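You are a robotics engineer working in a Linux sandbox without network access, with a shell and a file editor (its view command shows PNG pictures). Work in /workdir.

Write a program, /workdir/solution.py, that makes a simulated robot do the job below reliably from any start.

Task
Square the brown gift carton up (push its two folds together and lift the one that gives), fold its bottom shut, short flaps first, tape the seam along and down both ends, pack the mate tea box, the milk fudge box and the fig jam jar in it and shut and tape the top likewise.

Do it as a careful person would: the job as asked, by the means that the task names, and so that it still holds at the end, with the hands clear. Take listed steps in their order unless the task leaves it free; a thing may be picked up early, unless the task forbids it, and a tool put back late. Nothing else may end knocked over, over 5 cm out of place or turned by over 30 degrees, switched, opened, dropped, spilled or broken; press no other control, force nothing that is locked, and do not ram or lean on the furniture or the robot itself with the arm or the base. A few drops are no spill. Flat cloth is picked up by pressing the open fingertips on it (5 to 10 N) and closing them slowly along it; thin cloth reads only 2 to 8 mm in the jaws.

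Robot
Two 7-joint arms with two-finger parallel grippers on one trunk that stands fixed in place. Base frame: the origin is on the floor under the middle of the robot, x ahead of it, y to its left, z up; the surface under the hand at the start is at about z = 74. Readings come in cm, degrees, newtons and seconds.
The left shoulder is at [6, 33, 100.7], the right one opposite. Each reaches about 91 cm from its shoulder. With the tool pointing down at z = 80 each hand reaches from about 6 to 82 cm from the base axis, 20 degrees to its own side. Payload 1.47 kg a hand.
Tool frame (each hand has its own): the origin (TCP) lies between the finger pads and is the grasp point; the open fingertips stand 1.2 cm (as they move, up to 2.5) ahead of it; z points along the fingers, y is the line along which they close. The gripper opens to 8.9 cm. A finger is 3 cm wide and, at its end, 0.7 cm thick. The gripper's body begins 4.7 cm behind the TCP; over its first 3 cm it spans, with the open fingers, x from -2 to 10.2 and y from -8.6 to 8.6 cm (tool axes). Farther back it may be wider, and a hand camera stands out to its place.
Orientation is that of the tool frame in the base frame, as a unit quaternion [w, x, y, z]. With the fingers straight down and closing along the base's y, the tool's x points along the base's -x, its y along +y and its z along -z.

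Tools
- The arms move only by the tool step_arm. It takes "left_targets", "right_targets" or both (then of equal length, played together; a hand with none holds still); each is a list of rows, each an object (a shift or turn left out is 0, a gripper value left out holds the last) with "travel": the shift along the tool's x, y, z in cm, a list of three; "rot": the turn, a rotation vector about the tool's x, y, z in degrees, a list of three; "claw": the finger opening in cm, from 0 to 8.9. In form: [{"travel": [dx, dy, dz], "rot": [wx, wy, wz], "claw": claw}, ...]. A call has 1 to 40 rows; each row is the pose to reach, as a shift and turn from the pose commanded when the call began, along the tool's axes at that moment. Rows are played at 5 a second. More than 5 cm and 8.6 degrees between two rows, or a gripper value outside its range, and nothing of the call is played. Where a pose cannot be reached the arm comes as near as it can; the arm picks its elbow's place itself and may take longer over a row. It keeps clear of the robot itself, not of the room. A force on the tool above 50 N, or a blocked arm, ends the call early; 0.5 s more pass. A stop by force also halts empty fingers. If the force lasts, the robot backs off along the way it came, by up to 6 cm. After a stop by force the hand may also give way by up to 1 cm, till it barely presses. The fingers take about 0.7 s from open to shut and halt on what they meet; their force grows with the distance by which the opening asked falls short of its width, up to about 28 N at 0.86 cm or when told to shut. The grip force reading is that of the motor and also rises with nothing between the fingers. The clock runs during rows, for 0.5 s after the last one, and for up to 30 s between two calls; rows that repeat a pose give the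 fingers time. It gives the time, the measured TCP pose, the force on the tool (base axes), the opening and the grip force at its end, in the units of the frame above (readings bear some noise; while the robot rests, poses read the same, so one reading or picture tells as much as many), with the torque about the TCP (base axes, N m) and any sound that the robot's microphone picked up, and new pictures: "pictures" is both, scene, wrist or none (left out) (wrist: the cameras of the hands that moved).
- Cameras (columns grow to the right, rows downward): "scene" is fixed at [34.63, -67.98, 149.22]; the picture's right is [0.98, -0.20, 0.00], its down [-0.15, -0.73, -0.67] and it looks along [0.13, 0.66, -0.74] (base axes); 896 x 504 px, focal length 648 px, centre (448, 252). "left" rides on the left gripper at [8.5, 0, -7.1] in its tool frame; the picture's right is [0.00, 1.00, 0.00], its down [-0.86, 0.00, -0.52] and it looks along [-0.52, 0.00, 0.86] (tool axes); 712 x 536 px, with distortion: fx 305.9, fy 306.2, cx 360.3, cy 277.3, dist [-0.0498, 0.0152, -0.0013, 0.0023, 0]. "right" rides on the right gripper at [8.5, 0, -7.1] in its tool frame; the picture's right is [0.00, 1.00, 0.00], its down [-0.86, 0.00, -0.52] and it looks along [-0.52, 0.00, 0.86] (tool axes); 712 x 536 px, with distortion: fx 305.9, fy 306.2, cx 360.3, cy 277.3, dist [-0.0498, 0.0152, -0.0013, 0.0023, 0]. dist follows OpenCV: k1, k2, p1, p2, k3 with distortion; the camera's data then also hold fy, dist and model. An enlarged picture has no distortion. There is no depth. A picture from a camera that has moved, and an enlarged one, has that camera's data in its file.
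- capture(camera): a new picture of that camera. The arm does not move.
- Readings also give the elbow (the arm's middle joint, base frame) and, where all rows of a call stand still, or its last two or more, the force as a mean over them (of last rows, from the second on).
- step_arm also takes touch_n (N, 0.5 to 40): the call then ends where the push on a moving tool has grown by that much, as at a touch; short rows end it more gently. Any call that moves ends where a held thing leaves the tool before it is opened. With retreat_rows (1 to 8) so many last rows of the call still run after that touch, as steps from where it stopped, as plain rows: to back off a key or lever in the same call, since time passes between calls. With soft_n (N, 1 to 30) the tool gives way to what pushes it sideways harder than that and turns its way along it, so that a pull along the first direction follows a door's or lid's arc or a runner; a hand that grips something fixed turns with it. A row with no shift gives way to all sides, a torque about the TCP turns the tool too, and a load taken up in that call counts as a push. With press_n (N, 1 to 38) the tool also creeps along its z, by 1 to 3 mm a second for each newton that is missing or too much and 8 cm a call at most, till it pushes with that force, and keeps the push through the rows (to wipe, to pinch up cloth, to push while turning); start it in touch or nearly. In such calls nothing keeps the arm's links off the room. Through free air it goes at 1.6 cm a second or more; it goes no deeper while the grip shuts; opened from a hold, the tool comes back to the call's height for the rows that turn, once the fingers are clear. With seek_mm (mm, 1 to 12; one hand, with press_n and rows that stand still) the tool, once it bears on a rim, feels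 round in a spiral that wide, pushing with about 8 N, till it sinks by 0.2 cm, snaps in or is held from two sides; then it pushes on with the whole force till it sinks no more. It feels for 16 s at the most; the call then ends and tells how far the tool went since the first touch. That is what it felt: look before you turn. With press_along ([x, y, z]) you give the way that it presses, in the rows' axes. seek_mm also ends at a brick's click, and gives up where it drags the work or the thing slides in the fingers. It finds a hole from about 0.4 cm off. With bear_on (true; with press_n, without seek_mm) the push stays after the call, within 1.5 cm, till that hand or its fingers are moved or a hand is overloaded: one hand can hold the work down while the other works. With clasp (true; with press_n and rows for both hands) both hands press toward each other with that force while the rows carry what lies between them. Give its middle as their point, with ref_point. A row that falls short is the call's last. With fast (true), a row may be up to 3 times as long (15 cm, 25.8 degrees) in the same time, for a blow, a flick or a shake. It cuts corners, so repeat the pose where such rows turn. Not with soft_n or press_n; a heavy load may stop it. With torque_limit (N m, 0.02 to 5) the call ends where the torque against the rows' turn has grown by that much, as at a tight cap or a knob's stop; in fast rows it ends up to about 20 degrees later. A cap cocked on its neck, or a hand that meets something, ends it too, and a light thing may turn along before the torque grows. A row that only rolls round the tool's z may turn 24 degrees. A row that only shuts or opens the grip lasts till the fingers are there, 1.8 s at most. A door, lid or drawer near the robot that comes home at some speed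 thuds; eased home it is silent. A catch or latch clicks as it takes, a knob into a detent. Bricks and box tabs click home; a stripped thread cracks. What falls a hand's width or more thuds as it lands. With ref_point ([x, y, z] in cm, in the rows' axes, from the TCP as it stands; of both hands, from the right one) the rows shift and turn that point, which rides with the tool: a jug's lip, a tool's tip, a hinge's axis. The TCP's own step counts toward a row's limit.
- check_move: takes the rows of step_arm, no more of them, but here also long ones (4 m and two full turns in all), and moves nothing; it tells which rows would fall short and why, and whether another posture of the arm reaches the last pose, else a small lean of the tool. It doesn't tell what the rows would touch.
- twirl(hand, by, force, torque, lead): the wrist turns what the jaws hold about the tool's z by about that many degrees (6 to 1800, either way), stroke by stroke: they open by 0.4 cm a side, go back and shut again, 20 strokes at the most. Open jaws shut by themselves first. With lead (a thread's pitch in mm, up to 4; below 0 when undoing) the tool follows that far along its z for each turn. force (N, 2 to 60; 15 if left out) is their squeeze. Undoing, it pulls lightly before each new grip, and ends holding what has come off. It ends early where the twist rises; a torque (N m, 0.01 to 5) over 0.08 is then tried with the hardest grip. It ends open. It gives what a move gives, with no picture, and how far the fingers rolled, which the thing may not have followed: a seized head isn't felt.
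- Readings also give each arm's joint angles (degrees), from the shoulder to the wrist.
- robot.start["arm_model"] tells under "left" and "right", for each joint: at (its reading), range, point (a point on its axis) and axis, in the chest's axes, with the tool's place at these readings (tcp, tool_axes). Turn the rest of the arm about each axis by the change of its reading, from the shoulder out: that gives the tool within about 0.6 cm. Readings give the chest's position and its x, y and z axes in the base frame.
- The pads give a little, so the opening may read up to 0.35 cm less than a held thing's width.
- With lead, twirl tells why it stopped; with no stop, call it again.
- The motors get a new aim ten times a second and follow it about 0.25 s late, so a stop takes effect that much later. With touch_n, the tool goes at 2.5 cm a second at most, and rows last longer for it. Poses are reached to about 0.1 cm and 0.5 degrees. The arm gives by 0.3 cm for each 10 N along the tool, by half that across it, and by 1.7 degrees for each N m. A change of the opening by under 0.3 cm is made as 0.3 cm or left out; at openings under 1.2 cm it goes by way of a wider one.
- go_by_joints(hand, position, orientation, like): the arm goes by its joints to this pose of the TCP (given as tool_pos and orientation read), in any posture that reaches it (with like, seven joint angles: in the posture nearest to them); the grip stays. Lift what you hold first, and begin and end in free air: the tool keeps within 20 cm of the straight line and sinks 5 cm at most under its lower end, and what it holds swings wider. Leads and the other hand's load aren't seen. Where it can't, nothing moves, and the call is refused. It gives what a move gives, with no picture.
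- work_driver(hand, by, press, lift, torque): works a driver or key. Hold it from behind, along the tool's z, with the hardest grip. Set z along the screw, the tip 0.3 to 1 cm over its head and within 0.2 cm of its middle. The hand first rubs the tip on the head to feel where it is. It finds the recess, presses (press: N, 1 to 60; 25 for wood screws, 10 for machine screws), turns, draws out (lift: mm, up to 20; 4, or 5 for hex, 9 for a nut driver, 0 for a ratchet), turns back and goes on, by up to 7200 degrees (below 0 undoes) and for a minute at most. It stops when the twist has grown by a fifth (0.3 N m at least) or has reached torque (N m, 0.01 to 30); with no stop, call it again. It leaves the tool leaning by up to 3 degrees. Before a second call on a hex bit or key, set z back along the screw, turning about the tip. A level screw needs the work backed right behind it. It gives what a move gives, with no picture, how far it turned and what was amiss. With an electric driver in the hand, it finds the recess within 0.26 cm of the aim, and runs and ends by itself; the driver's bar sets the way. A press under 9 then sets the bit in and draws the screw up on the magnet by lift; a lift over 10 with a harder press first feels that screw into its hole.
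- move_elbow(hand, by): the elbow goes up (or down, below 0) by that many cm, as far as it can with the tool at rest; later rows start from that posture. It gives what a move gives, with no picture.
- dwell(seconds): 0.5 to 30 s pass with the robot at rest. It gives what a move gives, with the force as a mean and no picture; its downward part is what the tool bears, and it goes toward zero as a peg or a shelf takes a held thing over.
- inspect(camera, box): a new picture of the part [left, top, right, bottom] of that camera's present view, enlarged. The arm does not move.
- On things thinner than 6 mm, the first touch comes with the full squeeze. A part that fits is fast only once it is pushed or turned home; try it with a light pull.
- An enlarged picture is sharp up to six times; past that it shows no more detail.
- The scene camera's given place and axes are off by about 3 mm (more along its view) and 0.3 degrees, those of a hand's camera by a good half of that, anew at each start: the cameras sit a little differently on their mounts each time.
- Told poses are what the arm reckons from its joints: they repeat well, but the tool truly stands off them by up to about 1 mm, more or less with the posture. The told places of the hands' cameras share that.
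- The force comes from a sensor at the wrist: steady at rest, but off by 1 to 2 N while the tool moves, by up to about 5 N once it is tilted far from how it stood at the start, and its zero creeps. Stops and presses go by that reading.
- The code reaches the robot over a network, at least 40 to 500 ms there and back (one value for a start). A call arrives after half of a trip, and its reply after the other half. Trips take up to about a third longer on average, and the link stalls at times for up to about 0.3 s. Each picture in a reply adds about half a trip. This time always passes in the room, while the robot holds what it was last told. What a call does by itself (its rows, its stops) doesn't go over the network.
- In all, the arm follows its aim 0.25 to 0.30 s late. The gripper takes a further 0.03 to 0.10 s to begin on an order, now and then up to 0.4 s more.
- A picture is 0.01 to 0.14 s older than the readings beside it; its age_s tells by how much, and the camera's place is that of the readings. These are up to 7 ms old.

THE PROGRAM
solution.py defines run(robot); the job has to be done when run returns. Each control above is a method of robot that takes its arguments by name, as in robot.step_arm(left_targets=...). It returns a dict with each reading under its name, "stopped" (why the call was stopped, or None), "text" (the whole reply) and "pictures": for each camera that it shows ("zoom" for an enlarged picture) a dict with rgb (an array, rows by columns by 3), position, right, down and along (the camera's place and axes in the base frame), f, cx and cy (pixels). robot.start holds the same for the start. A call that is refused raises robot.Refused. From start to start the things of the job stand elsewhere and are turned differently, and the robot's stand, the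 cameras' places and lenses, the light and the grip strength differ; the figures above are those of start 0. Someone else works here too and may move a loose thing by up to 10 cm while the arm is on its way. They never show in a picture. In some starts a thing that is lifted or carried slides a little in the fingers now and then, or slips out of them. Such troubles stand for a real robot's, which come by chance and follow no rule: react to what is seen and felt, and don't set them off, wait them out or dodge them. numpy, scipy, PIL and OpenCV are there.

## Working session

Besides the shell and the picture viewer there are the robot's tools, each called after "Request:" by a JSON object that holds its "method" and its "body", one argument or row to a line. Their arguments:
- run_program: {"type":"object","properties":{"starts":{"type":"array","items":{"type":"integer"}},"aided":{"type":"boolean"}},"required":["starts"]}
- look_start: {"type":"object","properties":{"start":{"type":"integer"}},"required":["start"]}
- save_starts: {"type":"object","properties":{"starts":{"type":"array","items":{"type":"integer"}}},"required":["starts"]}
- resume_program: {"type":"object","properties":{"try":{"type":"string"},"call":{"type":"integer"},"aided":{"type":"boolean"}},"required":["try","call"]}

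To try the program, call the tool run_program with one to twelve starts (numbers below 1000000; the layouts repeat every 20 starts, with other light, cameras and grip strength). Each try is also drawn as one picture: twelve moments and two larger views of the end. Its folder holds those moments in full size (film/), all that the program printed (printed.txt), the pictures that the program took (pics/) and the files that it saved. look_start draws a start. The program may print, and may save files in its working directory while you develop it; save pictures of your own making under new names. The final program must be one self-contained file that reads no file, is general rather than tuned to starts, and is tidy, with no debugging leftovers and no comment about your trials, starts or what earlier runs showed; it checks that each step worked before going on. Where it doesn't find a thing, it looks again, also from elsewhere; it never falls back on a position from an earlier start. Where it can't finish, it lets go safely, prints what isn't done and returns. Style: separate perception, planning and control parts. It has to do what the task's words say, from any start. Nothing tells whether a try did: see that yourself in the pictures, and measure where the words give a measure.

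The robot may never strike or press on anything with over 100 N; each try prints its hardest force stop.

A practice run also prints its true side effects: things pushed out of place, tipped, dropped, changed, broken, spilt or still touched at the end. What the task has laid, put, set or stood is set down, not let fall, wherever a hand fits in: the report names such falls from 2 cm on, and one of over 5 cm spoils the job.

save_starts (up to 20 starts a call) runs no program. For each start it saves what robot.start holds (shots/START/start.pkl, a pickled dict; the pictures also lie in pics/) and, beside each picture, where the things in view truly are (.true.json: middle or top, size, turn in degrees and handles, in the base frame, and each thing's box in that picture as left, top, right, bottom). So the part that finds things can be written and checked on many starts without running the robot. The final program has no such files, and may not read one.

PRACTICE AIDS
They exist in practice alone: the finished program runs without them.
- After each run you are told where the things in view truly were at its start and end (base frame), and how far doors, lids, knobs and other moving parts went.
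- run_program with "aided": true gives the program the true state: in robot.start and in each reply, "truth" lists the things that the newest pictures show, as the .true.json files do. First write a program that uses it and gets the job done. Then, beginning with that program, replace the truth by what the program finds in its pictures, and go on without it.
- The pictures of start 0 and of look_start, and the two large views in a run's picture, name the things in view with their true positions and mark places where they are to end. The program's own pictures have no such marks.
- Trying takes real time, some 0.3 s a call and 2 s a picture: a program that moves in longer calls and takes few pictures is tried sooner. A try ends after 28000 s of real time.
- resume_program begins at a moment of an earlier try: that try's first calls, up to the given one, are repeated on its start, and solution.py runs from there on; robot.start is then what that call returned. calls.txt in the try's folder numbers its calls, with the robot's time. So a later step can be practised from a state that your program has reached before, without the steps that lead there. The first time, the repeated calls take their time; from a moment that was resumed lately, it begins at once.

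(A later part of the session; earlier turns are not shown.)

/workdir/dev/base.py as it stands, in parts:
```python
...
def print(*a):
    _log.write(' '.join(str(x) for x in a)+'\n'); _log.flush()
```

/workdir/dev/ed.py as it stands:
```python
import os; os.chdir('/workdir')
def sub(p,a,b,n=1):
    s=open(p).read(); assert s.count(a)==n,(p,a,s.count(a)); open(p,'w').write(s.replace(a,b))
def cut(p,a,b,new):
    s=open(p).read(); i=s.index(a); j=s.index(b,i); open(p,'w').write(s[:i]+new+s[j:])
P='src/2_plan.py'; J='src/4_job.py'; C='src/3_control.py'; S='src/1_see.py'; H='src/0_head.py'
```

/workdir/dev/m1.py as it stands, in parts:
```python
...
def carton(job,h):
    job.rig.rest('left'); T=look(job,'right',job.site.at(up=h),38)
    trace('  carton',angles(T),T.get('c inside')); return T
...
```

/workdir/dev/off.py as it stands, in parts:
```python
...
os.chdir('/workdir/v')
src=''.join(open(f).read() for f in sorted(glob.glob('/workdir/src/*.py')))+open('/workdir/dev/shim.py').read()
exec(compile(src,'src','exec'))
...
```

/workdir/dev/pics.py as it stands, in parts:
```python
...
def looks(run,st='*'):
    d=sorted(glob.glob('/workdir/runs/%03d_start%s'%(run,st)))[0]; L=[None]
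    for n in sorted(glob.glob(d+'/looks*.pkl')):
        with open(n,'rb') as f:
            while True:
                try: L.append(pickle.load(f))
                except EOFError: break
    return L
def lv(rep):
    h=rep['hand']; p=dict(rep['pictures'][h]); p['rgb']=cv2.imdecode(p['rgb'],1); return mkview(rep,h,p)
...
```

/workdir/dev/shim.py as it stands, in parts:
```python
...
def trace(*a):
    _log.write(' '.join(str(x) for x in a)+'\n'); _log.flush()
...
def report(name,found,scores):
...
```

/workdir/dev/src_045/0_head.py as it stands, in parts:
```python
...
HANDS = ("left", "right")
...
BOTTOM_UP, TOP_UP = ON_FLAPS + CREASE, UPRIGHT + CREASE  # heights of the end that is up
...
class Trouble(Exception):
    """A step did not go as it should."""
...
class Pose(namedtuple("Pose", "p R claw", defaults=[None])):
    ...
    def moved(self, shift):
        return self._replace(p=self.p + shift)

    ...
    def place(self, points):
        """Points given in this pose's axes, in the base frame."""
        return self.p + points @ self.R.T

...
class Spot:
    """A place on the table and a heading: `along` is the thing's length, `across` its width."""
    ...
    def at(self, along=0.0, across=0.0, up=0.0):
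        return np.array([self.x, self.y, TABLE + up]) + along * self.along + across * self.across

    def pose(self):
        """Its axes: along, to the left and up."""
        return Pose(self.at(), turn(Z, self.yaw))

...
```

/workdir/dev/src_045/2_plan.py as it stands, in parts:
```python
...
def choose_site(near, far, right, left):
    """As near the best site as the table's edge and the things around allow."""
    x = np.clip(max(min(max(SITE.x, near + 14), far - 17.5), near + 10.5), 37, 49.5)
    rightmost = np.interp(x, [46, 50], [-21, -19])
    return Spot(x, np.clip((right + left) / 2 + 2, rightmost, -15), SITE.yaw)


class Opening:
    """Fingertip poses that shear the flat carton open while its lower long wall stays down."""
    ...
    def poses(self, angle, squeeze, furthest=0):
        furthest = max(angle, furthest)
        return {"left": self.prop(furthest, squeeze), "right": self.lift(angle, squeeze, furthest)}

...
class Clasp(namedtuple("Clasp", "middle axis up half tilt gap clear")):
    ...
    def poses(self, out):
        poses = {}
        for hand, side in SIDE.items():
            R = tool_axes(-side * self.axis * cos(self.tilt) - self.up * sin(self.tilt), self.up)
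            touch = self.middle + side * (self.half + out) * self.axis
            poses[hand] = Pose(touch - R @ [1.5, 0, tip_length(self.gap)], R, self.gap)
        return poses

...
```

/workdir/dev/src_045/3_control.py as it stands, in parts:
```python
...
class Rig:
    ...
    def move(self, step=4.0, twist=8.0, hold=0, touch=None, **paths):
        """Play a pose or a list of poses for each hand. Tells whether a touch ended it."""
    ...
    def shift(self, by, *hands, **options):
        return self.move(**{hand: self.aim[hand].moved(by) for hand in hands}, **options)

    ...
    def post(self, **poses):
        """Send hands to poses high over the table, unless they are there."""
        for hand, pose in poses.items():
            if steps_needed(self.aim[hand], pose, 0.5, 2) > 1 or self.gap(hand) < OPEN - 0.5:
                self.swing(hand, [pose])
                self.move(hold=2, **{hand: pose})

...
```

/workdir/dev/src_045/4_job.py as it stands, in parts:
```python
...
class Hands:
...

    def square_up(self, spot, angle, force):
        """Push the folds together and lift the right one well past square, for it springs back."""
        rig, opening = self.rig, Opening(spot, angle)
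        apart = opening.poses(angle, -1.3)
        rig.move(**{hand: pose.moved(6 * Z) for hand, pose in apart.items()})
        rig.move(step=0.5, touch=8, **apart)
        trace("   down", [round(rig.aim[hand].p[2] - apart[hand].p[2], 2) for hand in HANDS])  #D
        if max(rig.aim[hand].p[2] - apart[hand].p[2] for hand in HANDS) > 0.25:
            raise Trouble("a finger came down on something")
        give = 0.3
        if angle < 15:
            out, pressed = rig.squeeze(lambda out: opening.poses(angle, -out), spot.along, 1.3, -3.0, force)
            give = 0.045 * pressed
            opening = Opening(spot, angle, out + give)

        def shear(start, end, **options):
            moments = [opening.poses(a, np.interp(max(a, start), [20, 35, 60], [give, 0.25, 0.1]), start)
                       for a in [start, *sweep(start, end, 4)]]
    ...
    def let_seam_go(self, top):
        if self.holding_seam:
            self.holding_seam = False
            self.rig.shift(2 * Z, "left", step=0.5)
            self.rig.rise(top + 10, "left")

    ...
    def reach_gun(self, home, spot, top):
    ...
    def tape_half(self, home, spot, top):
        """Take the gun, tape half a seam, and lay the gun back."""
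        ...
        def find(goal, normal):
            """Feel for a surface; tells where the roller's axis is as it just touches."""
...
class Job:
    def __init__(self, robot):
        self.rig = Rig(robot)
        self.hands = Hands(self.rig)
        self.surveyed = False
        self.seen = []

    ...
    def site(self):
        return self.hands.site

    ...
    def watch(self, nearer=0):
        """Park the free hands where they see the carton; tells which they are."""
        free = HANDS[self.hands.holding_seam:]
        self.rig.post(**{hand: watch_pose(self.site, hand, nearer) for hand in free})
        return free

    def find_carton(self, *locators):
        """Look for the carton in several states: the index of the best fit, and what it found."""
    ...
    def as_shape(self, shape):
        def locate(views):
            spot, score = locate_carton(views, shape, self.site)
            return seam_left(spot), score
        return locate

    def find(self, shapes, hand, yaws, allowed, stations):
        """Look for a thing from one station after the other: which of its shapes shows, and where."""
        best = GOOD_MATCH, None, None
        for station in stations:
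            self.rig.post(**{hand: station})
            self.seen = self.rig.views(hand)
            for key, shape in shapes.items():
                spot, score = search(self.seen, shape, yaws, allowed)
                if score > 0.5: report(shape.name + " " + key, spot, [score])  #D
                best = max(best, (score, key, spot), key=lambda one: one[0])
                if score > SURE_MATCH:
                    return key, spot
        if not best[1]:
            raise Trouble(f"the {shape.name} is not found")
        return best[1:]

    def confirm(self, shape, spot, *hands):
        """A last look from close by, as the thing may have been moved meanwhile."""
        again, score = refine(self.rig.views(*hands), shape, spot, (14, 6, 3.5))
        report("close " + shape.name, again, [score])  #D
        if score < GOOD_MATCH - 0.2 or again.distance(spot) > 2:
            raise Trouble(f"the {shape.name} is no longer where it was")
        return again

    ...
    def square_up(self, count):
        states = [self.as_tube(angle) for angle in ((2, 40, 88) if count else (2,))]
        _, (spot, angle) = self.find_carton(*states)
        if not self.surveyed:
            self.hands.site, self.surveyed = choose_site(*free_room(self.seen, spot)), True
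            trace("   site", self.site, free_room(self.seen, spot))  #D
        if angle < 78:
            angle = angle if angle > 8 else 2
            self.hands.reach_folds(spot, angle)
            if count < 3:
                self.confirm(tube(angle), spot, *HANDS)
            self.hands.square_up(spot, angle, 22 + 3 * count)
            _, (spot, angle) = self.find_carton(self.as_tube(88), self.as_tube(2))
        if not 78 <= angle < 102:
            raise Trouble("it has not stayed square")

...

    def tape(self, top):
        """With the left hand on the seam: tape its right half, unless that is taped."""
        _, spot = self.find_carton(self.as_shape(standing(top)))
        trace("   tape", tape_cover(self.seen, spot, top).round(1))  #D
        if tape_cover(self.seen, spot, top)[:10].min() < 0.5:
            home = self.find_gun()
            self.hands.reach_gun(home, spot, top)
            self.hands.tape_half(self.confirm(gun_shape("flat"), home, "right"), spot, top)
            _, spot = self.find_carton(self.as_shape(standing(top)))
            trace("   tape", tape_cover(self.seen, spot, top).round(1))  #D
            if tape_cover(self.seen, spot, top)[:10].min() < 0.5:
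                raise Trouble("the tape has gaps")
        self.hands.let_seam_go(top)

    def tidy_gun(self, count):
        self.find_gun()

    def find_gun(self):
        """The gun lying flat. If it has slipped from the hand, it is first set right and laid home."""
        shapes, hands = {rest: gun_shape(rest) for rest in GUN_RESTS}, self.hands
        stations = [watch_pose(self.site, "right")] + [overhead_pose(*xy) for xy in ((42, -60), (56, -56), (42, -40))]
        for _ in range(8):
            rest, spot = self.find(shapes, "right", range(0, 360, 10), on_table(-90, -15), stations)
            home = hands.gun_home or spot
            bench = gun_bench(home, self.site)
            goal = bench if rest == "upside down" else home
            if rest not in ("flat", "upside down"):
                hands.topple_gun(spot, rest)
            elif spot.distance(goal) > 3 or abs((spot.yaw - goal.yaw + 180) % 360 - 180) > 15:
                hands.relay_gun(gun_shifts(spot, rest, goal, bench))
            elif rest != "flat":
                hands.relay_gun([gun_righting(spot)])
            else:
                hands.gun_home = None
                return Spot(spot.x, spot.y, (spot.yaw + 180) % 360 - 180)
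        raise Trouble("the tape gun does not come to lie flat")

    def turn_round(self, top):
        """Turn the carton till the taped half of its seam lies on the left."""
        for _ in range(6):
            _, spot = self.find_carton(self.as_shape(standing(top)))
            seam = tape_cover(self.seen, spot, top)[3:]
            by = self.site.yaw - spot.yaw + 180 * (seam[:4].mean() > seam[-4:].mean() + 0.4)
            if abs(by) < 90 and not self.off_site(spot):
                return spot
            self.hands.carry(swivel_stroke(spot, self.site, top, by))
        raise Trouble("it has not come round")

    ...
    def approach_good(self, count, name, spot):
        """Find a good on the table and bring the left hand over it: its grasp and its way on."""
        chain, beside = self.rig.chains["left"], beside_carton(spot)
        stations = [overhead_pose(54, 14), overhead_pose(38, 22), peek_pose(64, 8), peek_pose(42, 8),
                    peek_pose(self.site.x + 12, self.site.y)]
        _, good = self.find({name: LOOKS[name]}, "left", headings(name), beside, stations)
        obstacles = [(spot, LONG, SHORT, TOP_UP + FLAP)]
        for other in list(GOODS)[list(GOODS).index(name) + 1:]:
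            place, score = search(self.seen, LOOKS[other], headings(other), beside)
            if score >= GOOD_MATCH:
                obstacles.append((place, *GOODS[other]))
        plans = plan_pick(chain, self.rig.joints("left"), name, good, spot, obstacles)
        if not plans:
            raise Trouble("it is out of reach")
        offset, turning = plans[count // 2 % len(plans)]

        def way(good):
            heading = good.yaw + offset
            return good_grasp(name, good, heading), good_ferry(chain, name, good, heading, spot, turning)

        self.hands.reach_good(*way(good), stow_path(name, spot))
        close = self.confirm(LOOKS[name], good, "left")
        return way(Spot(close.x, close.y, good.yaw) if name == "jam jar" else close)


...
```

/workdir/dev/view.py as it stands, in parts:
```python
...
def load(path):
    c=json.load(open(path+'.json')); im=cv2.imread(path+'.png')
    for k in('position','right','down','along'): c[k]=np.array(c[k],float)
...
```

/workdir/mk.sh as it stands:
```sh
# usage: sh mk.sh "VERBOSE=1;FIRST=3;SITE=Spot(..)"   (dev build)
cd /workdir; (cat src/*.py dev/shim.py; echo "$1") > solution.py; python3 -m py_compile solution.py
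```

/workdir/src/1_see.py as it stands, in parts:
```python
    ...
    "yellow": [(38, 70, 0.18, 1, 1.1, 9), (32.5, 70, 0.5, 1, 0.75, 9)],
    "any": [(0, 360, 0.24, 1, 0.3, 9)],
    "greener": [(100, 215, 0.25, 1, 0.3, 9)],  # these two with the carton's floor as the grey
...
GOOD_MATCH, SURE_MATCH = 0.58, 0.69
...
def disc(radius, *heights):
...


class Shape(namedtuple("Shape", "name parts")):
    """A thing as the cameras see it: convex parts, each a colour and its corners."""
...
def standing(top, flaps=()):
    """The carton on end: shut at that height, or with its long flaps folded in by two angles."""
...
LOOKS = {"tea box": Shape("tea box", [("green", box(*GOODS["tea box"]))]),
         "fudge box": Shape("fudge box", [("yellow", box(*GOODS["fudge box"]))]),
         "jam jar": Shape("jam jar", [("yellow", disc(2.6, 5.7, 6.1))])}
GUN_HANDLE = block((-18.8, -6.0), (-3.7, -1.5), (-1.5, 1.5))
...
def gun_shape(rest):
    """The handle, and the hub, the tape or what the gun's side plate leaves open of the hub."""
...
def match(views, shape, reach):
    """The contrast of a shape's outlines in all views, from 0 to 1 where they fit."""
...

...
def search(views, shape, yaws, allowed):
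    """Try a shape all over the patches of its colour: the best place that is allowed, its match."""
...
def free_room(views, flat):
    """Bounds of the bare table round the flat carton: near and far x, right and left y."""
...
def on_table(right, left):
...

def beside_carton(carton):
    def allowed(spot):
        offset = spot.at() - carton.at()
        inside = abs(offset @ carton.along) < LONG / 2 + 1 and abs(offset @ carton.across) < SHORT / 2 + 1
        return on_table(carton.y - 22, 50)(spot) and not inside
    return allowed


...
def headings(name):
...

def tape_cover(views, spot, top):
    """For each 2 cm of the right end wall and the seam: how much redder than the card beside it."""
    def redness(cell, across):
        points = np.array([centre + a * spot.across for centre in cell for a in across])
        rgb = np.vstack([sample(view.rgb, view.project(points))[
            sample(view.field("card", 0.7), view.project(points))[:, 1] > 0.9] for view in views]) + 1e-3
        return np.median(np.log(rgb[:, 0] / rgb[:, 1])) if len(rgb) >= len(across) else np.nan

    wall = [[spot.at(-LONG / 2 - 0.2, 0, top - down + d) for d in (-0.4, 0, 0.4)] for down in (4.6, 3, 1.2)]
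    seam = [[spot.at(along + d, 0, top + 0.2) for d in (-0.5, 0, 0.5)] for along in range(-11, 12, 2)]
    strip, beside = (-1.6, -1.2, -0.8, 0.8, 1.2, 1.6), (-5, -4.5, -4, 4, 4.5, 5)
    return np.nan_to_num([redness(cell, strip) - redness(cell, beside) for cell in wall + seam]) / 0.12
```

View /workdir/v/a.png

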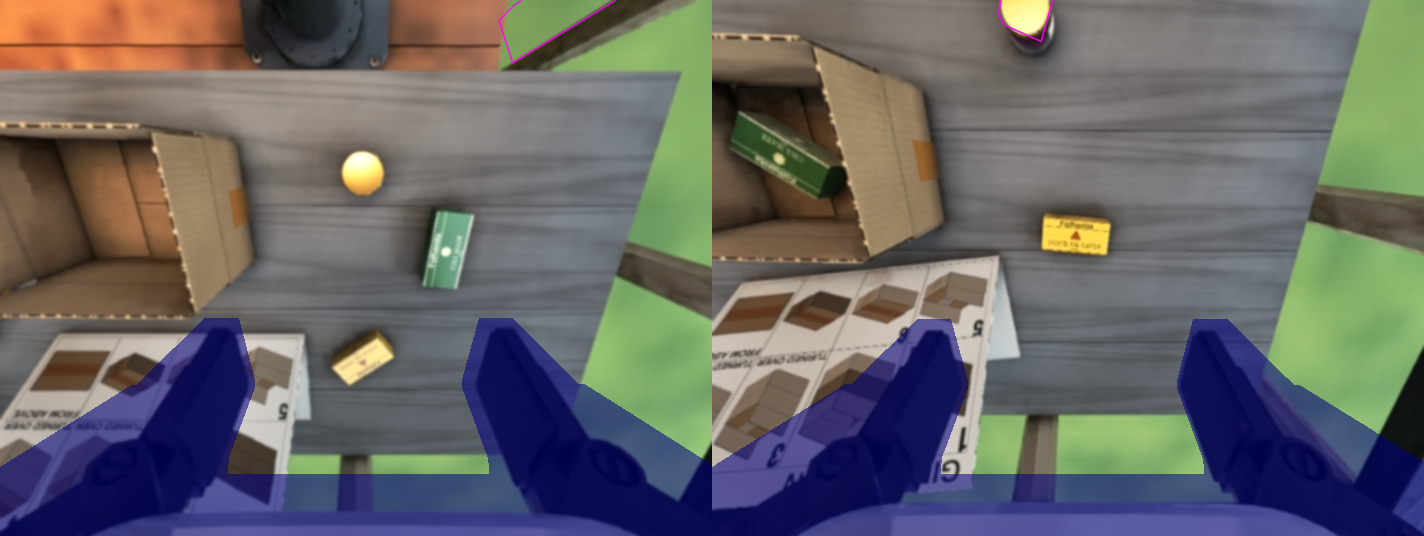

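```bash
cd /workdir && cat > dev/t.py <<'EOF'
import pickle,numpy as np
np.set_printoptions(precision=2,suppress=True,linewidth=170)
O=pickle.load(open('/workdir/dev/tape.pkl','rb'))
for name,f in (('R/B',lambda c:c[:,0]-c[:,2]),('R/G',lambda c:c[:,0]-c[:,1])):
    T=np.array([f(o[5]) for o in O if o[4]]); B=np.array([f(o[5]) for o in O if not o[4] and not o[3]]); B2=np.array([f(o[5]) for o in O if not o[4] and o[3]])
    print(name,len(T),len(B),len(B2))
    print(' taped min',np.nanmin(T,0)); print(' taped p3 ',np.nanpercentile(T,3,0)); print(' nan',np.isnan(T).sum(0))
    print(' bare max ',np.nanmax(B,0)); print(' other max',np.nanmax(B2,0)); print(' other min',np.nanmin(B2,0))
EOF
python3 dev/t.py; grep -n "down\|TROUBLE\|carton (" runs/045_start46/log.txt | head -20; cat runs/045_start46/printed.txt; grep -l "came down on something" runs/04*/printed.txt
```

```text
R/B 95 50 46
 taped min [ 0.38  0.4   0.44  0.29 -0.   -0.01 -0.01  0.08  0.07  0.14  0.16 -0.01 -0.02   nan   nan]
 taped p3  [ 0.38  0.41  0.46  0.32  0.21  0.16  0.09  0.12  0.12  0.14  0.18 -0.01 -0.02   nan   nan]
 nan [ 0  0  0  0  0  0  0  0  0  0  0  2 87 95 95]
 bare max  [0.44 0.05 0.02 0.38 0.02 0.01 0.01 0.01 0.01 0.01 0.01 0.01 0.01  nan  nan]
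 other max [0.44 0.05 0.04 0.02 0.01 0.01 0.29 0.31 0.3  0.31 0.42 0.54  nan  nan  nan]
 other min [-0.01 -0.02 -0.02 -0.02 -0.02 -0.02 -0.01  0.14  0.12  0.15  0.24  0.36   nan   nan   nan]
R/G 95 50 46
 taped min [ 0.16  0.18  0.17  0.05 -0.   -0.    0.    0.02  0.02  0.05  0.09 -0.01  0.     nan   nan]
 taped p3  [ 0.17  0.18  0.19  0.11  0.05  0.04  0.02  0.07  0.07  0.08  0.1  -0.    0.     nan   nan]
 nan [ 0  0  0  0  0  0  0  0  0  0  0  2 87 95 95]
 bare max  [0.18 0.03 0.01 0.18 0.02 0.02 0.01 0.01 0.01 0.   0.01 0.01 0.02  nan  nan]
 other max [0.18 0.03 0.02 0.01 0.01 0.01 0.14 0.15 0.15 0.16 0.19 0.24  nan  nan  nan]
 other min [-0.01 -0.02 -0.02 -0.01 -0.01 -0.01 -0.01  0.06  0.06  0.08  0.12  0.16   nan   nan   nan]
2:   #2 carton (57.84 -10.34 83.2) 3.0 [0.86] err 
4:   #4 close carton (58.18 -10.15 84.1)  [0.67] err 
5:   down [2.69, 2.6]
6:TROUBLE a finger came down on something t46 call 27 L F[-0.3 -0.3  0.1] g0.00 R F[-0.1 -0.1 -0.3] g0.00 
8:   #6 carton (57.83 -10.34 83.2) 3.0 [0.86 0.86 0.42] err 
9:   #8 close carton (58.21 -10.24 83.6)  [0.67] err 
10:   down [2.6, 2.32]
11:TROUBLE a finger came down on something t124 call 58 L F[-0.2  0.2 -0.2] g0.00 R F[-0.1  0.1 -0.2] g0.00 
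13:   #10 carton (57.84 -10.37 83.1) 3.0 [0.86 0.84 0.42] err 
14:   #12 close carton (58.17 -10.17 84.0)  [0.67] err 
15:   down [0.0, 0.0]
21:   #14 carton (56.73 -21.50 83.2) 86.0 [0.72 0.31] err 
23:   #16 carton (56.81 -21.49 83.7) 85.0 [0.74 0.45] err 
25:   set down [array([ 0.17,  0.65, -0.03]), array([ 0.02, -0.76,  0.04])] [-0.1  2.7  0.5] [ 0.1 -2.1 -1.3]
26:   #18 carton (48.53 -16.97 89.3) 82.0 [0.74 0.42] err 
28:   set down [array([ 0.22,  0.49, -0.06]), array([ 0.09, -0.59,  0.09])] [ 0.2  1.6 -0.1] [ 0.4 -2.  -1.8]
29:   #20 carton (48.55 -18.62 88.8) [ 2. -1.] [0.38 0.75] err 
31:   #22 carton (48.56 -18.61 88.8) [ 2. -1.] [0.75] err 
32:   #23 carton (48.89 -19.33 88.7)  [0.84] err 
44:   put down [ 53.35 -56.22  77.53] 2.21
Trying to square the carton up: a finger came down on something
Trying to square the carton up: a finger came down on something
Trying to turn it round and tape the bottom's other half: the tape has gaps
The job is done.
runs/041_start6/printed.txt
runs/045_start46/printed.txt/workdir/dev/t.py:7: RuntimeWarning: All-NaN slice encountered
  print(' taped min',np.nanmin(T,0)); print(' taped p3 ',np.nanpercentile(T,3,0)); print(' nan',np.isnan(T).sum(0))
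numpy/lib/_nanfunctions_impl.py:1617: RuntimeWarning: All-NaN slice encountered
  return fnb._ureduce(a,
/workdir/dev/t.py:8: RuntimeWarning: All-NaN slice encountered
  print(' bare max ',np.nanmax(B,0)); print(' other max',np.nanmax(B2,0)); print(' other min',np.nanmin(B2,0))
```

```bash
cd /workdir && python3 - <<'EOF'
exec(open('/workdir/dev/ed.py').read())
sub(S,'''    "any": [(0, 360, 0.24''','''    "gold": [(24, 70, 0.55, 1, 0.65, 9), (38, 70, 0.18, 1, 1.1, 9), (0, 360, 0, 0.2, 1.65, 9)],  # with its glare
    "any": [(0, 360, 0.24''')
sub(S,'''Shape("jam jar", [("yellow", disc(2.6, 5.7, 6.1))])}''','''Shape("jam jar", [(colour, disc(2.6, 5.7, 6.1)) for colour in ("yellow", "gold")])}''')
sub(S,'''def beside_carton(carton):''','''def beside_carton(carton, table_edge):''')
sub(S,'''        return on_table(carton.y - 22, 50)(spot) and not inside''','''        return on_table(carton.y - 22, 50)(spot) and spot.x > table_edge - 2 and not inside''')
cut(S,'def tape_cover','    def redness','''def tape_cover(views, spot, top):
    """For each 2 cm of the right end wall (3) and the seam (12): is it redder than the card beside it?"""
''')
sub(S,'np.log(rgb[:, 0] / rgb[:, 1])','np.log(rgb[:, 0] / rgb[:, 2])')
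sub(S,'''    return np.nan_to_num([redness(cell, strip) - redness(cell, beside) for cell in wall + seam]) / 0.12''',
'''    redder = np.nan_to_num([redness(cell, strip) - redness(cell, beside) for cell in wall + seam])
    trace("   tape", redder.round(2))  #D
    return redder > [0.15] * len(wall) + [0.05] * len(seam)''')

cut(J,'    def square_up(self, spot, angle, force):','        give = 0.3','''    def straddle(self, spot, angle):
        """Put a fingertip down beside each fold, off its middle if need be; tells on which line."""
        rig = self.rig
        for across in (0, -2.5, 2.5):
            line = Spot(*spot.at(0, across)[:2], spot.yaw)
            apart = Opening(line, angle).poses(angle, -1.3)
            rig.move(**{hand: pose.moved(6 * Z) for hand, pose in apart.items()})
            rig.move(step=0.5, touch=8, **apart)
            trace("   down", [round(rig.aim[hand].p[2] - apart[hand].p[2], 2) for hand in HANDS])  #D
            if max(rig.aim[hand].p[2] - apart[hand].p[2] for hand in HANDS) < 0.25:
                return line
            rig.shift(4 * Z, *HANDS)
        raise Trouble("a finger came down on something")

    def square_up(self, spot, angle, force):
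        """Push the folds together and lift the right one well past square, for it springs back."""
        rig, spot = self.rig, self.straddle(spot, angle)
        opening = Opening(spot, angle)
''')
sub(J,'''        self.surveyed = False
''','''        self.table_edge = None
''')
sub(J,'''        if not self.surveyed:
            self.hands.site, self.surveyed = choose_site(*free_room(self.seen, spot)), True
            trace("   site", self.site, free_room(self.seen, spot))  #D
''','''        if self.table_edge is None:
            room = free_room(self.seen, spot)
            self.hands.site, self.table_edge = choose_site(*room), room[0]
            trace("   site", self.site, room)  #D
''')
cut(J,'    def find(self, shapes','    def confirm(','''    def find(self, shapes, hand, yaws, allowed, stations, sure):
        """Look for a thing from one station after the other: which of its shapes shows, and where."""
        best = GOOD_MATCH, None, None, None
        for station in stations:
            self.rig.post(**{hand: station})
            views = self.rig.views(hand)
            for key, shape in shapes.items():
                spot, score = search(views, shape, yaws, allowed)
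                if score > 0.5: report(shape.name + " " + key, spot, [score])  #D
                best = max(best, (score, key, spot, views), key=lambda one: one[0])
                if score > sure:
                    self.seen = views
                    return key, spot
        _, key, spot, self.seen = best
        if not key:
            raise Trouble(f"the {shape.name} is not found")
        return key, spot

''')
sub(J,'''on_table(-90, -15), stations)''','''on_table(-90, -15), stations, SURE_MATCH)''')
cut(J,'    def tape(self, top):','    def tidy_gun','''    def tape(self, top):
        """With the left hand on the seam: tape its right half, unless that is taped."""
        spot, taped = self.look_at_tape(top)
        if not taped:
            home = self.find_gun()
            self.hands.reach_gun(home, spot, top)
            self.hands.tape_half(self.confirm(gun_shape("flat"), home, "right"), spot, top)
            if not self.look_at_tape(top)[1]:
                raise Trouble("the tape has gaps")
        self.hands.let_seam_go(top)

    def look_at_tape(self, top):
        """The shut carton, and whether its right half is taped. Glare may hide tape from one place."""
        _, spot = self.find_carton(self.as_shape(standing(top)))
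        cover = tape_cover(self.seen, spot, top)[:10]
        if cover[:3].all() and not cover.all():
            cover |= tape_cover(self.rig.views(*self.watch(9)), spot, top)[:10]
        return spot, cover.all()

''')
sub(J,'''            by = self.site.yaw - spot.yaw + 180 * (seam[:4].mean() > seam[-4:].mean() + 0.4)
''','''            by = self.site.yaw - spot.yaw + 180 * (seam[:4].sum() > seam[-4:].sum())
''')
sub(J,'beside_carton(spot)\n','beside_carton(spot, self.table_edge)\n')
sub(J,'''        _, good = self.find({name: LOOKS[name]}, "left", headings(name), beside, stations)
''','''        stations = stations[count:] + stations[:count]
        _, good = self.find({name: LOOKS[name]}, "left", headings(name), beside, stations, 0.78)
''')
EOF
cat > dev/t.py <<'EOF'
exec(open('/workdir/dev/pics.py').read())
import re
# turn_round looks: cells from both hands
for d in sorted(glob.glob('/workdir/runs/045_start*')):
    run,st=45,d.split('start')[1]; L=looks(run,st); step=''; last=0; out=[]
    for a in open(d+'/log.txt'):
        if a.startswith('=='): step=a
        m=re.match(r'\s+#(\d+) carton \(([-\d.]+) ([-\d.]+) ([-\d.]+)',a)
        if m and 'turn it round' in step:
            n=int(m[1])
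            if L[n]['hand']=='right' and L[n-1]['hand']=='left' and L[n-1]['time']>L[n]['time']-3:
                top=TOP_UP if 'top' in step else BOTTOM_UP
                c=tape_cover([lv(L[n-1]),lv(L[n])],Spot(*map(float,m.groups()[1:])),top)
                out.append('%3.0f:'%float(m[4])+''.join('#' if k else '.' for k in c[3:]))
    print(st,*out)
EOF
python3 dev/t.py
```

```text
40  89:########.... 150:########....  60:....########  91:....########  90:########.... 150:########....  60:....########  90:....########
41  90:########.... 146:########....  55:....########  91:....########  89:########.... 144:########....  56:....########  89:....########
42  90:########.... 150:########....  60:....########  91:....########  89:########.... 149:########....  60:....########  89:....########
43  90:########.... 151:########....  59:....########  90:....########  89:########.... 149:########....  60:....########  89:....########
44  89:########.... 150:########....  60:....########  90:....########  89:########.... 150:########....  60:....########  89:....########
45  89:#########... 151:#########...  60:...#########  91:...#########  89:########.... 149:########....  60:....########  88:....########
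46  89:########.... 148:########....  57:....########  90:....########  89:########.... 146:########....  57:....########  88:....########
47  89:########.... 149:########....  57:....########  91:....########
48  88:########.... 151:########....  60:....########  90:....########  89:########.... 149:########....  60:....########  88:....########
49  90:########.... 155:########....  64:....########  91:....########  89:########.... 154:########....  64:....########  89:....########
50  90:########.... 159:########....  67:....########  91:#...########  89:########.... 156:########....  68:....########  88:....########
51  90:########.... 150:########....  60:....########  90:....########  89:########.... 150:########....  60:....########  89:....########
```

```bash
cd /workdir && python3 - <<'EOF'
exec(open('/workdir/dev/ed.py').read())
sub(J,'''            by = self.site.yaw - spot.yaw + 180 * (seam[:4]''','''            if not seam.any():
                raise Trouble("no tape is seen on the seam")
            by = self.site.yaw - spot.yaw + 180 * (seam[:4]''')
EOF
for d in runs/04[135]_start*; do echo "$d: $(grep -v 'job is done' $d/printed.txt | sed 's/Trying to //' | cut -c1-110 | sort | uniq -c | tr -s ' ' | tr '\n' ';')"; done
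```

```text
runs/041_start1:  1 Not done: turn it round and tape the bottom's other half; see the tape gun back in its place; lay it on its si; 1 square the carton up: it has not stayed square; 5 turn it round and tape the bottom's other half: the right arm cannot reach what it has to;
runs/041_start10: 
runs/041_start11:  1 Not done: pack the jam jar; shut the top and tape one half; see the tape gun back in its place; turn it round ; 1 pack the jam jar: a move was stopped: stopped in row 4 (left hand): the held thing left the tool; the commande; 4 pack the jam jar: the way into the carton is blocked;
runs/041_start19:  1 Not done: shut the bottom and tape one half; see the tape gun back in its place; turn it round and tape the bo; 1 shut the bottom and tape one half: a hand fell short of its pose; 4 shut the bottom and tape one half: the tape gun is not found;
runs/041_start2:  1 pack the fudge box: the fingers came down on the fudge box;
runs/041_start3:  1 Not done: shut the top and tape one half; see the tape gun back in its place; turn it round and tape the top's; 2 pack the jam jar: the way into the carton is blocked; 1 shut the top and tape one half: a hand fell short of its pose; 4 shut the top and tape one half: the tape gun is not found; 1 turn it round and tape the bottom's other half: a move was stopped: stopped in row 15 (right hand): the held t;
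runs/041_start5:  1 pack the jam jar: the way into the carton is blocked;
runs/041_start6:  1 Not done: pack the jam jar; shut the top and tape one half; see the tape gun back in its place; turn it round ; 5 pack the jam jar: the way into the carton is blocked; 1 square the carton up: a finger came down on something;
runs/041_start7:  1 turn it round and tape the top's other half: a move was stopped: stopped in row 2 (right hand): the held thing;
runs/041_start8:  1 turn it round and tape the bottom's other half: a move was stopped: stopped in row 1 (right hand): the held th;
runs/043_start20: 
runs/043_start21:  1 Not done: pack the jam jar; shut the top and tape one half; see the tape gun back in its place; turn it round ; 1 pack the jam jar: the fingers came down on the jam jar; 4 pack the jam jar: the jam jar is not found;
runs/043_start24: 
runs/043_start29:  1 pack the jam jar: the jam jar is not found;
runs/043_start32:  1 square the carton up: a move was stopped: stopped in row 10 (left hand): the force on the tool passed its limi;
runs/043_start33:  2 shut the bottom and tape one half: the tape gun is not in the hand; 2 square the carton up: a move was stopped: stopped in row 9 (left hand): the force on the tool passed its limit;
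runs/043_start34: 
runs/043_start35: 
runs/043_start36:  1 turn it round and tape the bottom's other half: a move was stopped: stopped in row 3 (left hand): the held thi;
runs/043_start37:  1 Not done: see the tape gun back in its place; turn it round and tape the top's other half; see the tape gun ba; 5 see the tape gun back in its place: the right arm cannot reach what it has to; 1 shut the top and tape one half: the tape gun is not in the hand;
runs/043_start38:  1 shut the bottom and tape one half: the tape gun is not in the hand; 1 shut the top and tape one half: the tape gun is not in the hand; 1 square the carton up: a move was stopped: stopped in row 11 (left hand): the force on the tool passed its limi; 1 turn it round and tape the bottom's other half: a move was stopped: stopped in row 3 (left hand): the held thi; 1 turn it round and tape the top's other half: the tape gun is not in the hand; 1 turn it round and tape the top's other half: the tape has gaps;
runs/043_start39:  1 shut the bottom and tape one half: the tape gun is not in the hand;
runs/045_start40:  1 square the carton up: it has not stayed square;
runs/045_start41: 
runs/045_start42:  1 pack the fudge box: a move was stopped: stopped in row 4 (left hand): the held thing left the tool; the comman; 1 turn it round and tape the bottom's other half: the tape gun has slipped from the hand;
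runs/045_start43: 
runs/045_start44: 
runs/045_start45:  2 shut the bottom and tape one half: the tape gun has slipped from the hand;
runs/045_start46:  2 square the carton up: a finger came down on something; 1 turn it round and tape the bottom's other half: the tape has gaps;
runs/045_start47:  1 Not done: pack the fudge box; pack the jam jar; shut the top and tape one half; see the tape gun back in its p; 5 pack the fudge box: the fudge box is no longer where it was;
runs/045_start48: 
runs/045_start49: 
runs/045_start50: 
runs/045_start51: 
```

```bash
cd /workdir && cat > mkfinal.py <<'EOF'
import glob,re,ast,collections
s=''.join(open(f).read() for f in sorted(glob.glob('/workdir/src/*.py')))
s=''.join(l for l in s.splitlines(True) if not l.rstrip().endswith('#D'))
s=re.sub(r'\n{4,}','\n\n\n',s)
s=re.sub(r'([^\n])\n\n(# =====+\n# [^\n]+\n# =====+)',r'\1\n\n\n\2',s)
open('/workdir/solution.py','w').write(s)
t=ast.parse(s)
used=collections.Counter([n.id for n in ast.walk(t) if isinstance(n,ast.Name) and isinstance(n.ctx,ast.Load)]+[n.attr for n in ast.walk(t) if isinstance(n,ast.Attribute) and isinstance(n.ctx,ast.Load)])
defs={n.name for n in ast.walk(t) if isinstance(n,(ast.FunctionDef,ast.ClassDef))}|{n.attr for n in ast.walk(t) if isinstance(n,ast.Attribute) and isinstance(n.ctx,ast.Store)}|{n.id for n in ast.walk(t) if isinstance(n,ast.Name) and isinstance(n.ctx,ast.Store)}|{a.asname or a.name for n in ast.walk(t) if isinstance(n,(ast.Import,ast.ImportFrom)) for a in n.names}
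print('unused',sorted(d for d in defs if not used[d]))
import builtins
args={a.arg for n in ast.walk(t) if isinstance(n,ast.arguments) for a in n.args+n.kwonlyargs+[x for x in (n.vararg,n.kwarg) if x]}|{n.name for n in ast.walk(t) if isinstance(n,ast.ExceptHandler)}
print('undefined',sorted({n.id for n in ast.walk(t) if isinstance(n,ast.Name)}-defs-args-set(dir(builtins))))
for f in ast.walk(t):
    if isinstance(f,ast.FunctionDef):
        L={n.id for n in ast.walk(f) if isinstance(n,ast.Name) and isinstance(n.ctx,ast.Load)}
        u=({n.id for n in ast.walk(f) if isinstance(n,ast.Name) and isinstance(n.ctx,ast.Store)}|{a.arg for a in f.args.args})-L-{'_','self'}
        if u: print('  local unused',f.name,u)
print(len(s.splitlines()),'lines; longest',max(map(len,s.splitlines())), 'over 110:',sum(len(l)>110 for l in s.splitlines()))
EOF
python3 mkfinal.py; grep -n "class Spot" -A26 solution.py | tail -12; awk 'length>110{print FILENAME":"FNR": "length}' solution.py
```

```text
unused ['_', '__init__']
undefined []
  local unused stand_up {'count'}
  local unused lay_down {'count'}
  local unused set_upright {'count'}
  local unused shut_and_tape {'count'}
  local unused tape_other_half {'count'}
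  local unused tidy_gun {'count'}
1750 lines; longest 118 over 110: 9
115-    def distance(self, other):
116-        return np.hypot(self.x - other.x, self.y - other.y)
117-
118-
119-# The ways in which the tape gun can rest on the table.
120-GUN_RESTS = {"flat": Pose(2.9 * Z, np.eye(3)),
121-             "upside down": Pose(2.95 * Z, turn(Y, -4.4) @ turn(X, 180)),
122-             "on its roller": Pose(5.9 * Z, turn(Y, -6.8) @ turn(X, 90)),
123-             **{f"on its roll at {pitch}": Pose(5.3 * Z, turn(Y, pitch) @ turn(X, -90))
124-                for pitch in (-21, 27, 51, 3)}}
125-GUN_HOLD = Pose(np.array([-8.7, -2.7, 0.6]), tool_axes(X - Z, X))  # the TCP in the gun's axes
126-SITE = Spot(46, -18, 90)  # where both arms work on the carton best
solution.py:139: 113
solution.py:208: 111
solution.py:224: 111
solution.py:1087: 114
solution.py:1095: 111
solution.py:1305: 113
solution.py:1350: 114
solution.py:1669: 118
solution.py:1671: 112
```

```bash
cd /workdir && sh mk.sh "VERBOSE=0;TMAX=3200"
```

```text
(no output)
```

Request:
{"method": "run_program", "body": {
  "starts": [52,53,54,55,56,57,58,59,60,63,66,67]
}}

```text
start 52: the program ran to its end; ended at 1655 s after 841 calls; force stops 0; side effects: none; picture: runs/046_start52/film.png
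truly, at the start (base frame, cm): brown gift carton middle [43.0, -13.7, 74.2], turned -81.0 degrees; mate tea box middle [52.0, 7.8, 76.0], turned -151.0 degrees; brown gift carton inside top [38.6, -14.4, 82.8], turned -81.0 degrees; milk fudge box middle [67.6, 8.8, 75.5], turned 106.0 degrees; fig jam jar middle [45.2, 18.7, 77.0], turned -174.0 degrees; brown gift carton back bottom flap middle [36.3, -31.9, 75.2], turned to 0.0 degrees (shut 90.0, open 0.0); brown gift carton back wall middle [45.6, -30.5, 75.2], turned to 178.0 degrees (shut 90.0, open 0.0); brown gift carton front bottom flap middle [33.8, -15.1, 74.2], turned to 0.0 degrees (shut 90.0, open 0.0); brown gift carton left bottom flap middle [33.6, -11.6, 74.9], turned to 0.0 degrees (shut 90.0, open 0.0); brown gift carton left wall middle [42.5, -10.2, 74.9], turned to 2.0 degrees (shut 90.0, open 0.0); brown gift carton back top flap middle [54.8, -29.1, 75.2], turned to 0.0 degrees (shut 90.0, open 0.0); brown gift carton front top flap middle [52.3, -12.3, 74.2], turned to 0.0 degrees (shut 90.0, open 0.0); brown gift carton left top flap middle [51.4, -8.9, 74.9], turned to 0.0 degrees (shut 90.0, open 0.0)
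truly, at the end (base frame, cm): brown gift carton middle [56.3, -20.2, 79.2], turned -91.0 degrees; brown gift carton left top flap middle [47.8, -12.4, 83.9], turned to 90.0 degrees (shut 90.0, open 0.0); brown gift carton right top flap middle [47.4, -28.1, 83.9], turned to 90.0 degrees (shut 90.0, open 0.0); brown gift carton left wall middle [47.8, -8.1, 79.2], turned to 88.8 degrees (shut 90.0, open 0.0); brown gift carton right wall middle [47.4, -32.4, 79.2], turned to 88.8 degrees (shut 90.0, open 0.0); brown gift carton back top flap middle [43.3, -20.3, 84.3], turned to 90.3 degrees (shut 90.0, open 0.0); brown gift carton front top flap middle [52.0, -20.1, 84.3], turned to 90.3 degrees (shut 90.0, open 0.0)
truly, parts that move: brown gift carton back bottom flap turns from 90 (shut) to 0 (open) degrees: 0 at the start, -0.4 to 90.3 on the way, 90 at the end; brown gift carton back wall turns from 90 (shut) to 0 (open) degrees: 178 at the start, 47.8 to 178 on the way, 91.2 at the end; brown gift carton front bottom flap turns from 90 (shut) to 0 (open) degrees: 0 at the start, 0 to 90.3 on the way, 90 at the end; brown gift carton left bottom flap turns from 90 (shut) to 0 (open) degrees: 0 at the start, 0 to 116.1 on the way, 89.7 at the end; brown gift carton left wall turns from 90 (shut) to 0 (open) degrees: 2 at the start, 2 to 132.2 on the way, 88.8 at the end; brown gift carton back top flap turns from 90 (shut) to 0 (open) degrees: 0 at the start, 0 to 90.3 on the way, 90.3 at the end; brown gift carton front top flap turns from 90 (shut) to 0 (open) degrees: 0 at the start, -0.7 to 90.3 on the way, 90.3 at the end; brown gift carton left top flap turns from 90 (shut) to 0 (open) degrees: 0 at the start, 0 to 116.3 on the way, 90 at the end
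The job is done.

start 53: the program ran to its end; ended at 1766 s after 882 calls; force stops 0; side effects: none; picture: runs/046_start53/film.png
truly, at the start (base frame, cm): brown gift carton middle [35.9, -11.4, 74.2], turned -69.0 degrees; mate tea box middle [49.7, 14.3, 76.0], turned -119.0 degrees; brown gift carton inside top [31.7, -13.0, 82.8], turned -69.0 degrees; milk fudge box middle [41.5, 27.9, 75.5], turned -17.0 degrees; fig jam jar middle [29.4, 9.6, 77.0], turned 44.0 degrees; leaflet middle [71.5, -17.3, 87.3], turned -81.0 degrees; brown gift carton back top flap middle [50.8, -23.8, 75.2], turned to 0.0 degrees (shut 90.0, open 0.0); brown gift carton right top flap middle [51.7, -27.2, 74.5], turned to -0.0 degrees (shut 90.0, open 0.0); brown gift carton back wall middle [42.1, -27.2, 75.2], turned to 178.0 degrees (shut 90.0, open 0.0); brown gift carton right wall middle [43.4, -30.5, 74.5], turned to 2.0 degrees (shut 90.0, open 0.0); brown gift carton front top flap middle [44.6, -8.0, 74.2], turned to 0.0 degrees (shut 90.0, open 0.0); brown gift carton back bottom flap middle [33.3, -30.6, 75.2], turned to 0.0 degrees (shut 90.0, open 0.0); brown gift carton right bottom flap middle [35.0, -33.8, 74.5], turned to -0.0 degrees (shut 90.0, open 0.0); brown gift carton left top flap middle [43.0, -4.8, 74.9], turned to 0.0 degrees (shut 90.0, open 0.0); red tape gun middle [42.9, -53.6, 76.9], turned 10.0 degrees; brown gift carton left wall middle [34.6, -8.1, 74.9], turned to 2.0 degrees (shut 90.0, open 0.0)
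truly, at the end (base frame, cm): brown gift carton middle [54.7, -16.4, 79.2], turned -91.0 degrees; brown gift carton right top flap middle [45.8, -24.3, 83.9], turned to 90.0 degrees (shut 90.0, open 0.0); brown gift carton left top flap middle [46.2, -8.6, 83.9], turned to 90.0 degrees (shut 90.0, open 0.0); brown gift carton right wall middle [45.8, -28.6, 79.2], turned to 88.9 degrees (shut 90.0, open 0.0); brown gift carton left wall middle [46.2, -4.3, 79.2], turned to 88.9 degrees (shut 90.0, open 0.0); red tape gun middle [42.9, -54.1, 76.9], turned 13.0 degrees; brown gift carton back top flap middle [41.6, -16.5, 84.3], turned to 90.3 degrees (shut 90.0, open 0.0); brown gift carton front top flap middle [50.4, -16.4, 84.3], turned to 90.3 degrees (shut 90.0, open 0.0)
truly, parts that move: brown gift carton back top flap turns from 90 (shut) to 0 (open) degrees: 0 at the start, -0.4 to 90.3 on the way, 90.3 at the end; brown gift carton right top flap turns from 90 (shut) to 0 (open) degrees: -0 at the start, -0 to 115.1 on the way, 90 at the end; brown gift carton back wall turns from 90 (shut) to 0 (open) degrees: 178 at the start, 48 to 178 on the way, 91.1 at the end; brown gift carton right wall turns from 90 (shut) to 0 (open) degrees: 2 at the start, 2 to 132 on the way, 88.9 at the end; brown gift carton front top flap turns from 90 (shut) to 0 (open) degrees: 0 at the start, -1.3 to 90.3 on the way, 90.3 at the end; brown gift carton back bottom flap turns from 90 (shut) to 0 (open) degrees: 0 at the start, -0.8 to 90.3 on the way, 90 at the end; brown gift carton right bottom flap turns from 90 (shut) to 0 (open) degrees: -0 at the start, -0 to 118.8 on the way, 89.7 at the end; brown gift carton left top flap turns from 90 (shut) to 0 (open) degrees: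 0 at the start, 0 to 115.7 on the way, 90 at the end
Trying to shut the bottom and tape one half: the tape gun has slipped from the hand
Trying to pack the fudge box: a move was stopped: stopped in row 4 (left hand): the held thing left the tool; the commanded pose is now the measured one
The job is done.

start 54: the program ran to its end; ended at 1758 s after 843 calls; force stops 0; side effects: none; picture: runs/046_start54/film.png
truly, at the start (base frame, cm): brown gift carton middle [47.8, -5.2, 74.2], turned -84.0 degrees; mate tea box middle [52.3, 26.3, 76.0], turned 174.0 degrees; brown gift carton inside top [43.3, -5.6, 82.8], turned -84.0 degrees; milk fudge box middle [72.0, 14.3, 75.5], turned -52.0 degrees; fig jam jar middle [41.7, 14.2, 77.0], turned -138.0 degrees; brown gift carton back bottom flap middle [40.1, -23.0, 75.2], turned to 0.0 degrees (shut 90.0, open 0.0); brown gift carton front bottom flap middle [38.4, -6.1, 74.2], turned to 0.0 degrees (shut 90.0, open 0.0); brown gift carton left bottom flap middle [38.5, -2.5, 74.9], turned to 0.0 degrees (shut 90.0, open 0.0); brown gift carton back wall middle [49.4, -22.1, 75.2], turned to 178.0 degrees (shut 90.0, open 0.0); brown gift carton left wall middle [47.4, -1.7, 74.9], turned to 2.0 degrees (shut 90.0, open 0.0); brown gift carton left top flap middle [56.4, -0.8, 74.9], turned to 0.0 degrees (shut 90.0, open 0.0); brown gift carton back top flap middle [58.8, -21.1, 75.2], turned to 0.0 degrees (shut 90.0, open 0.0); brown gift carton front top flap middle [57.1, -4.2, 74.2], turned to 0.0 degrees (shut 90.0, open 0.0)
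truly, at the end (base frame, cm): brown gift carton middle [54.6, -15.0, 79.2], turned -91.0 degrees; brown gift carton right top flap middle [45.6, -22.9, 83.9], turned to 90.0 degrees (shut 90.0, open 0.0); brown gift carton left top flap middle [46.2, -7.1, 83.9], turned to 90.0 degrees (shut 90.0, open 0.0); brown gift carton right wall middle [45.6, -27.2, 79.2], turned to 88.4 degrees (shut 90.0, open 0.0); brown gift carton left wall middle [46.2, -2.8, 79.2], turned to 88.4 degrees (shut 90.0, open 0.0); brown gift carton back top flap middle [41.5, -15.1, 84.3], turned to 90.3 degrees (shut 90.0, open 0.0); brown gift carton front top flap middle [50.3, -14.9, 84.3], turned to 90.3 degrees (shut 90.0, open 0.0); red tape gun middle [53.4, -48.5, 76.9], turned 10.0 degrees
truly, parts that move: brown gift carton back bottom flap turns from 90 (shut) to 0 (open) degrees: 0 at the start, -0.4 to 90.3 on the way, 90 at the end; brown gift carton front bottom flap turns from 90 (shut) to 0 (open) degrees: 0 at the start, 0 to 90.3 on the way, 90 at the end; brown gift carton left bottom flap turns from 90 (shut) to 0 (open) degrees: 0 at the start, 0 to 117.1 on the way, 89.7 at the end; brown gift carton back wall turns from 90 (shut) to 0 (open) degrees: 178 at the start, 47.7 to 178 on the way, 91.6 at the end; brown gift carton left wall turns from 90 (shut) to 0 (open) degrees: 2 at the start, 2 to 132.3 on the way, 88.4 at the end; brown gift carton left top flap turns from 90 (shut) to 0 (open) degrees: 0 at the start, 0 to 116.4 on the way, 90 at the end; brown gift carton back top flap turns from 90 (shut) to 0 (open) degrees: 0 at the start, -0.2 to 90.3 on the way, 90.3 at the end; brown gift carton front top flap turns from 90 (shut) to 0 (open) degrees: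 0 at the start, -1.3 to 90.3 on the way, 90.3 at the end
The job is done.

start 55: the program ran to its end; ended at 1620 s after 835 calls; force stops 0; side effects: none; picture: runs/046_start55/film.png
truly, at the start (base frame, cm): brown gift carton middle [48.5, -8.5, 74.2], turned -90.0 degrees; mate tea box middle [55.3, 10.8, 76.0], turned 107.0 degrees; brown gift carton inside top [44.0, -8.5, 82.8], turned -90.0 degrees; milk fudge box middle [67.5, 12.9, 75.5], turned 9.0 degrees; fig jam jar middle [35.2, 18.6, 77.0], turned 154.0 degrees; brown gift carton back bottom flap middle [39.1, -25.5, 75.2], turned to 0.0 degrees (shut 90.0, open 0.0); brown gift carton back wall middle [48.5, -25.5, 75.2], turned to 178.0 degrees (shut 90.0, open 0.0); brown gift carton front bottom flap middle [39.1, -8.5, 74.2], turned to 0.0 degrees (shut 90.0, open 0.0); brown gift carton left bottom flap middle [39.5, -5.0, 74.9], turned to 0.0 degrees (shut 90.0, open 0.0); brown gift carton back top flap middle [57.9, -25.5, 75.2], turned to 0.0 degrees (shut 90.0, open 0.0); brown gift carton left wall middle [48.5, -5.0, 74.9], turned to 2.0 degrees (shut 90.0, open 0.0); brown gift carton front top flap middle [57.9, -8.5, 74.2], turned to 0.0 degrees (shut 90.0, open 0.0); brown gift carton left top flap middle [57.5, -5.0, 74.9], turned to 0.0 degrees (shut 90.0, open 0.0); red tape gun middle [52.9, -53.6, 76.9], turned 10.0 degrees
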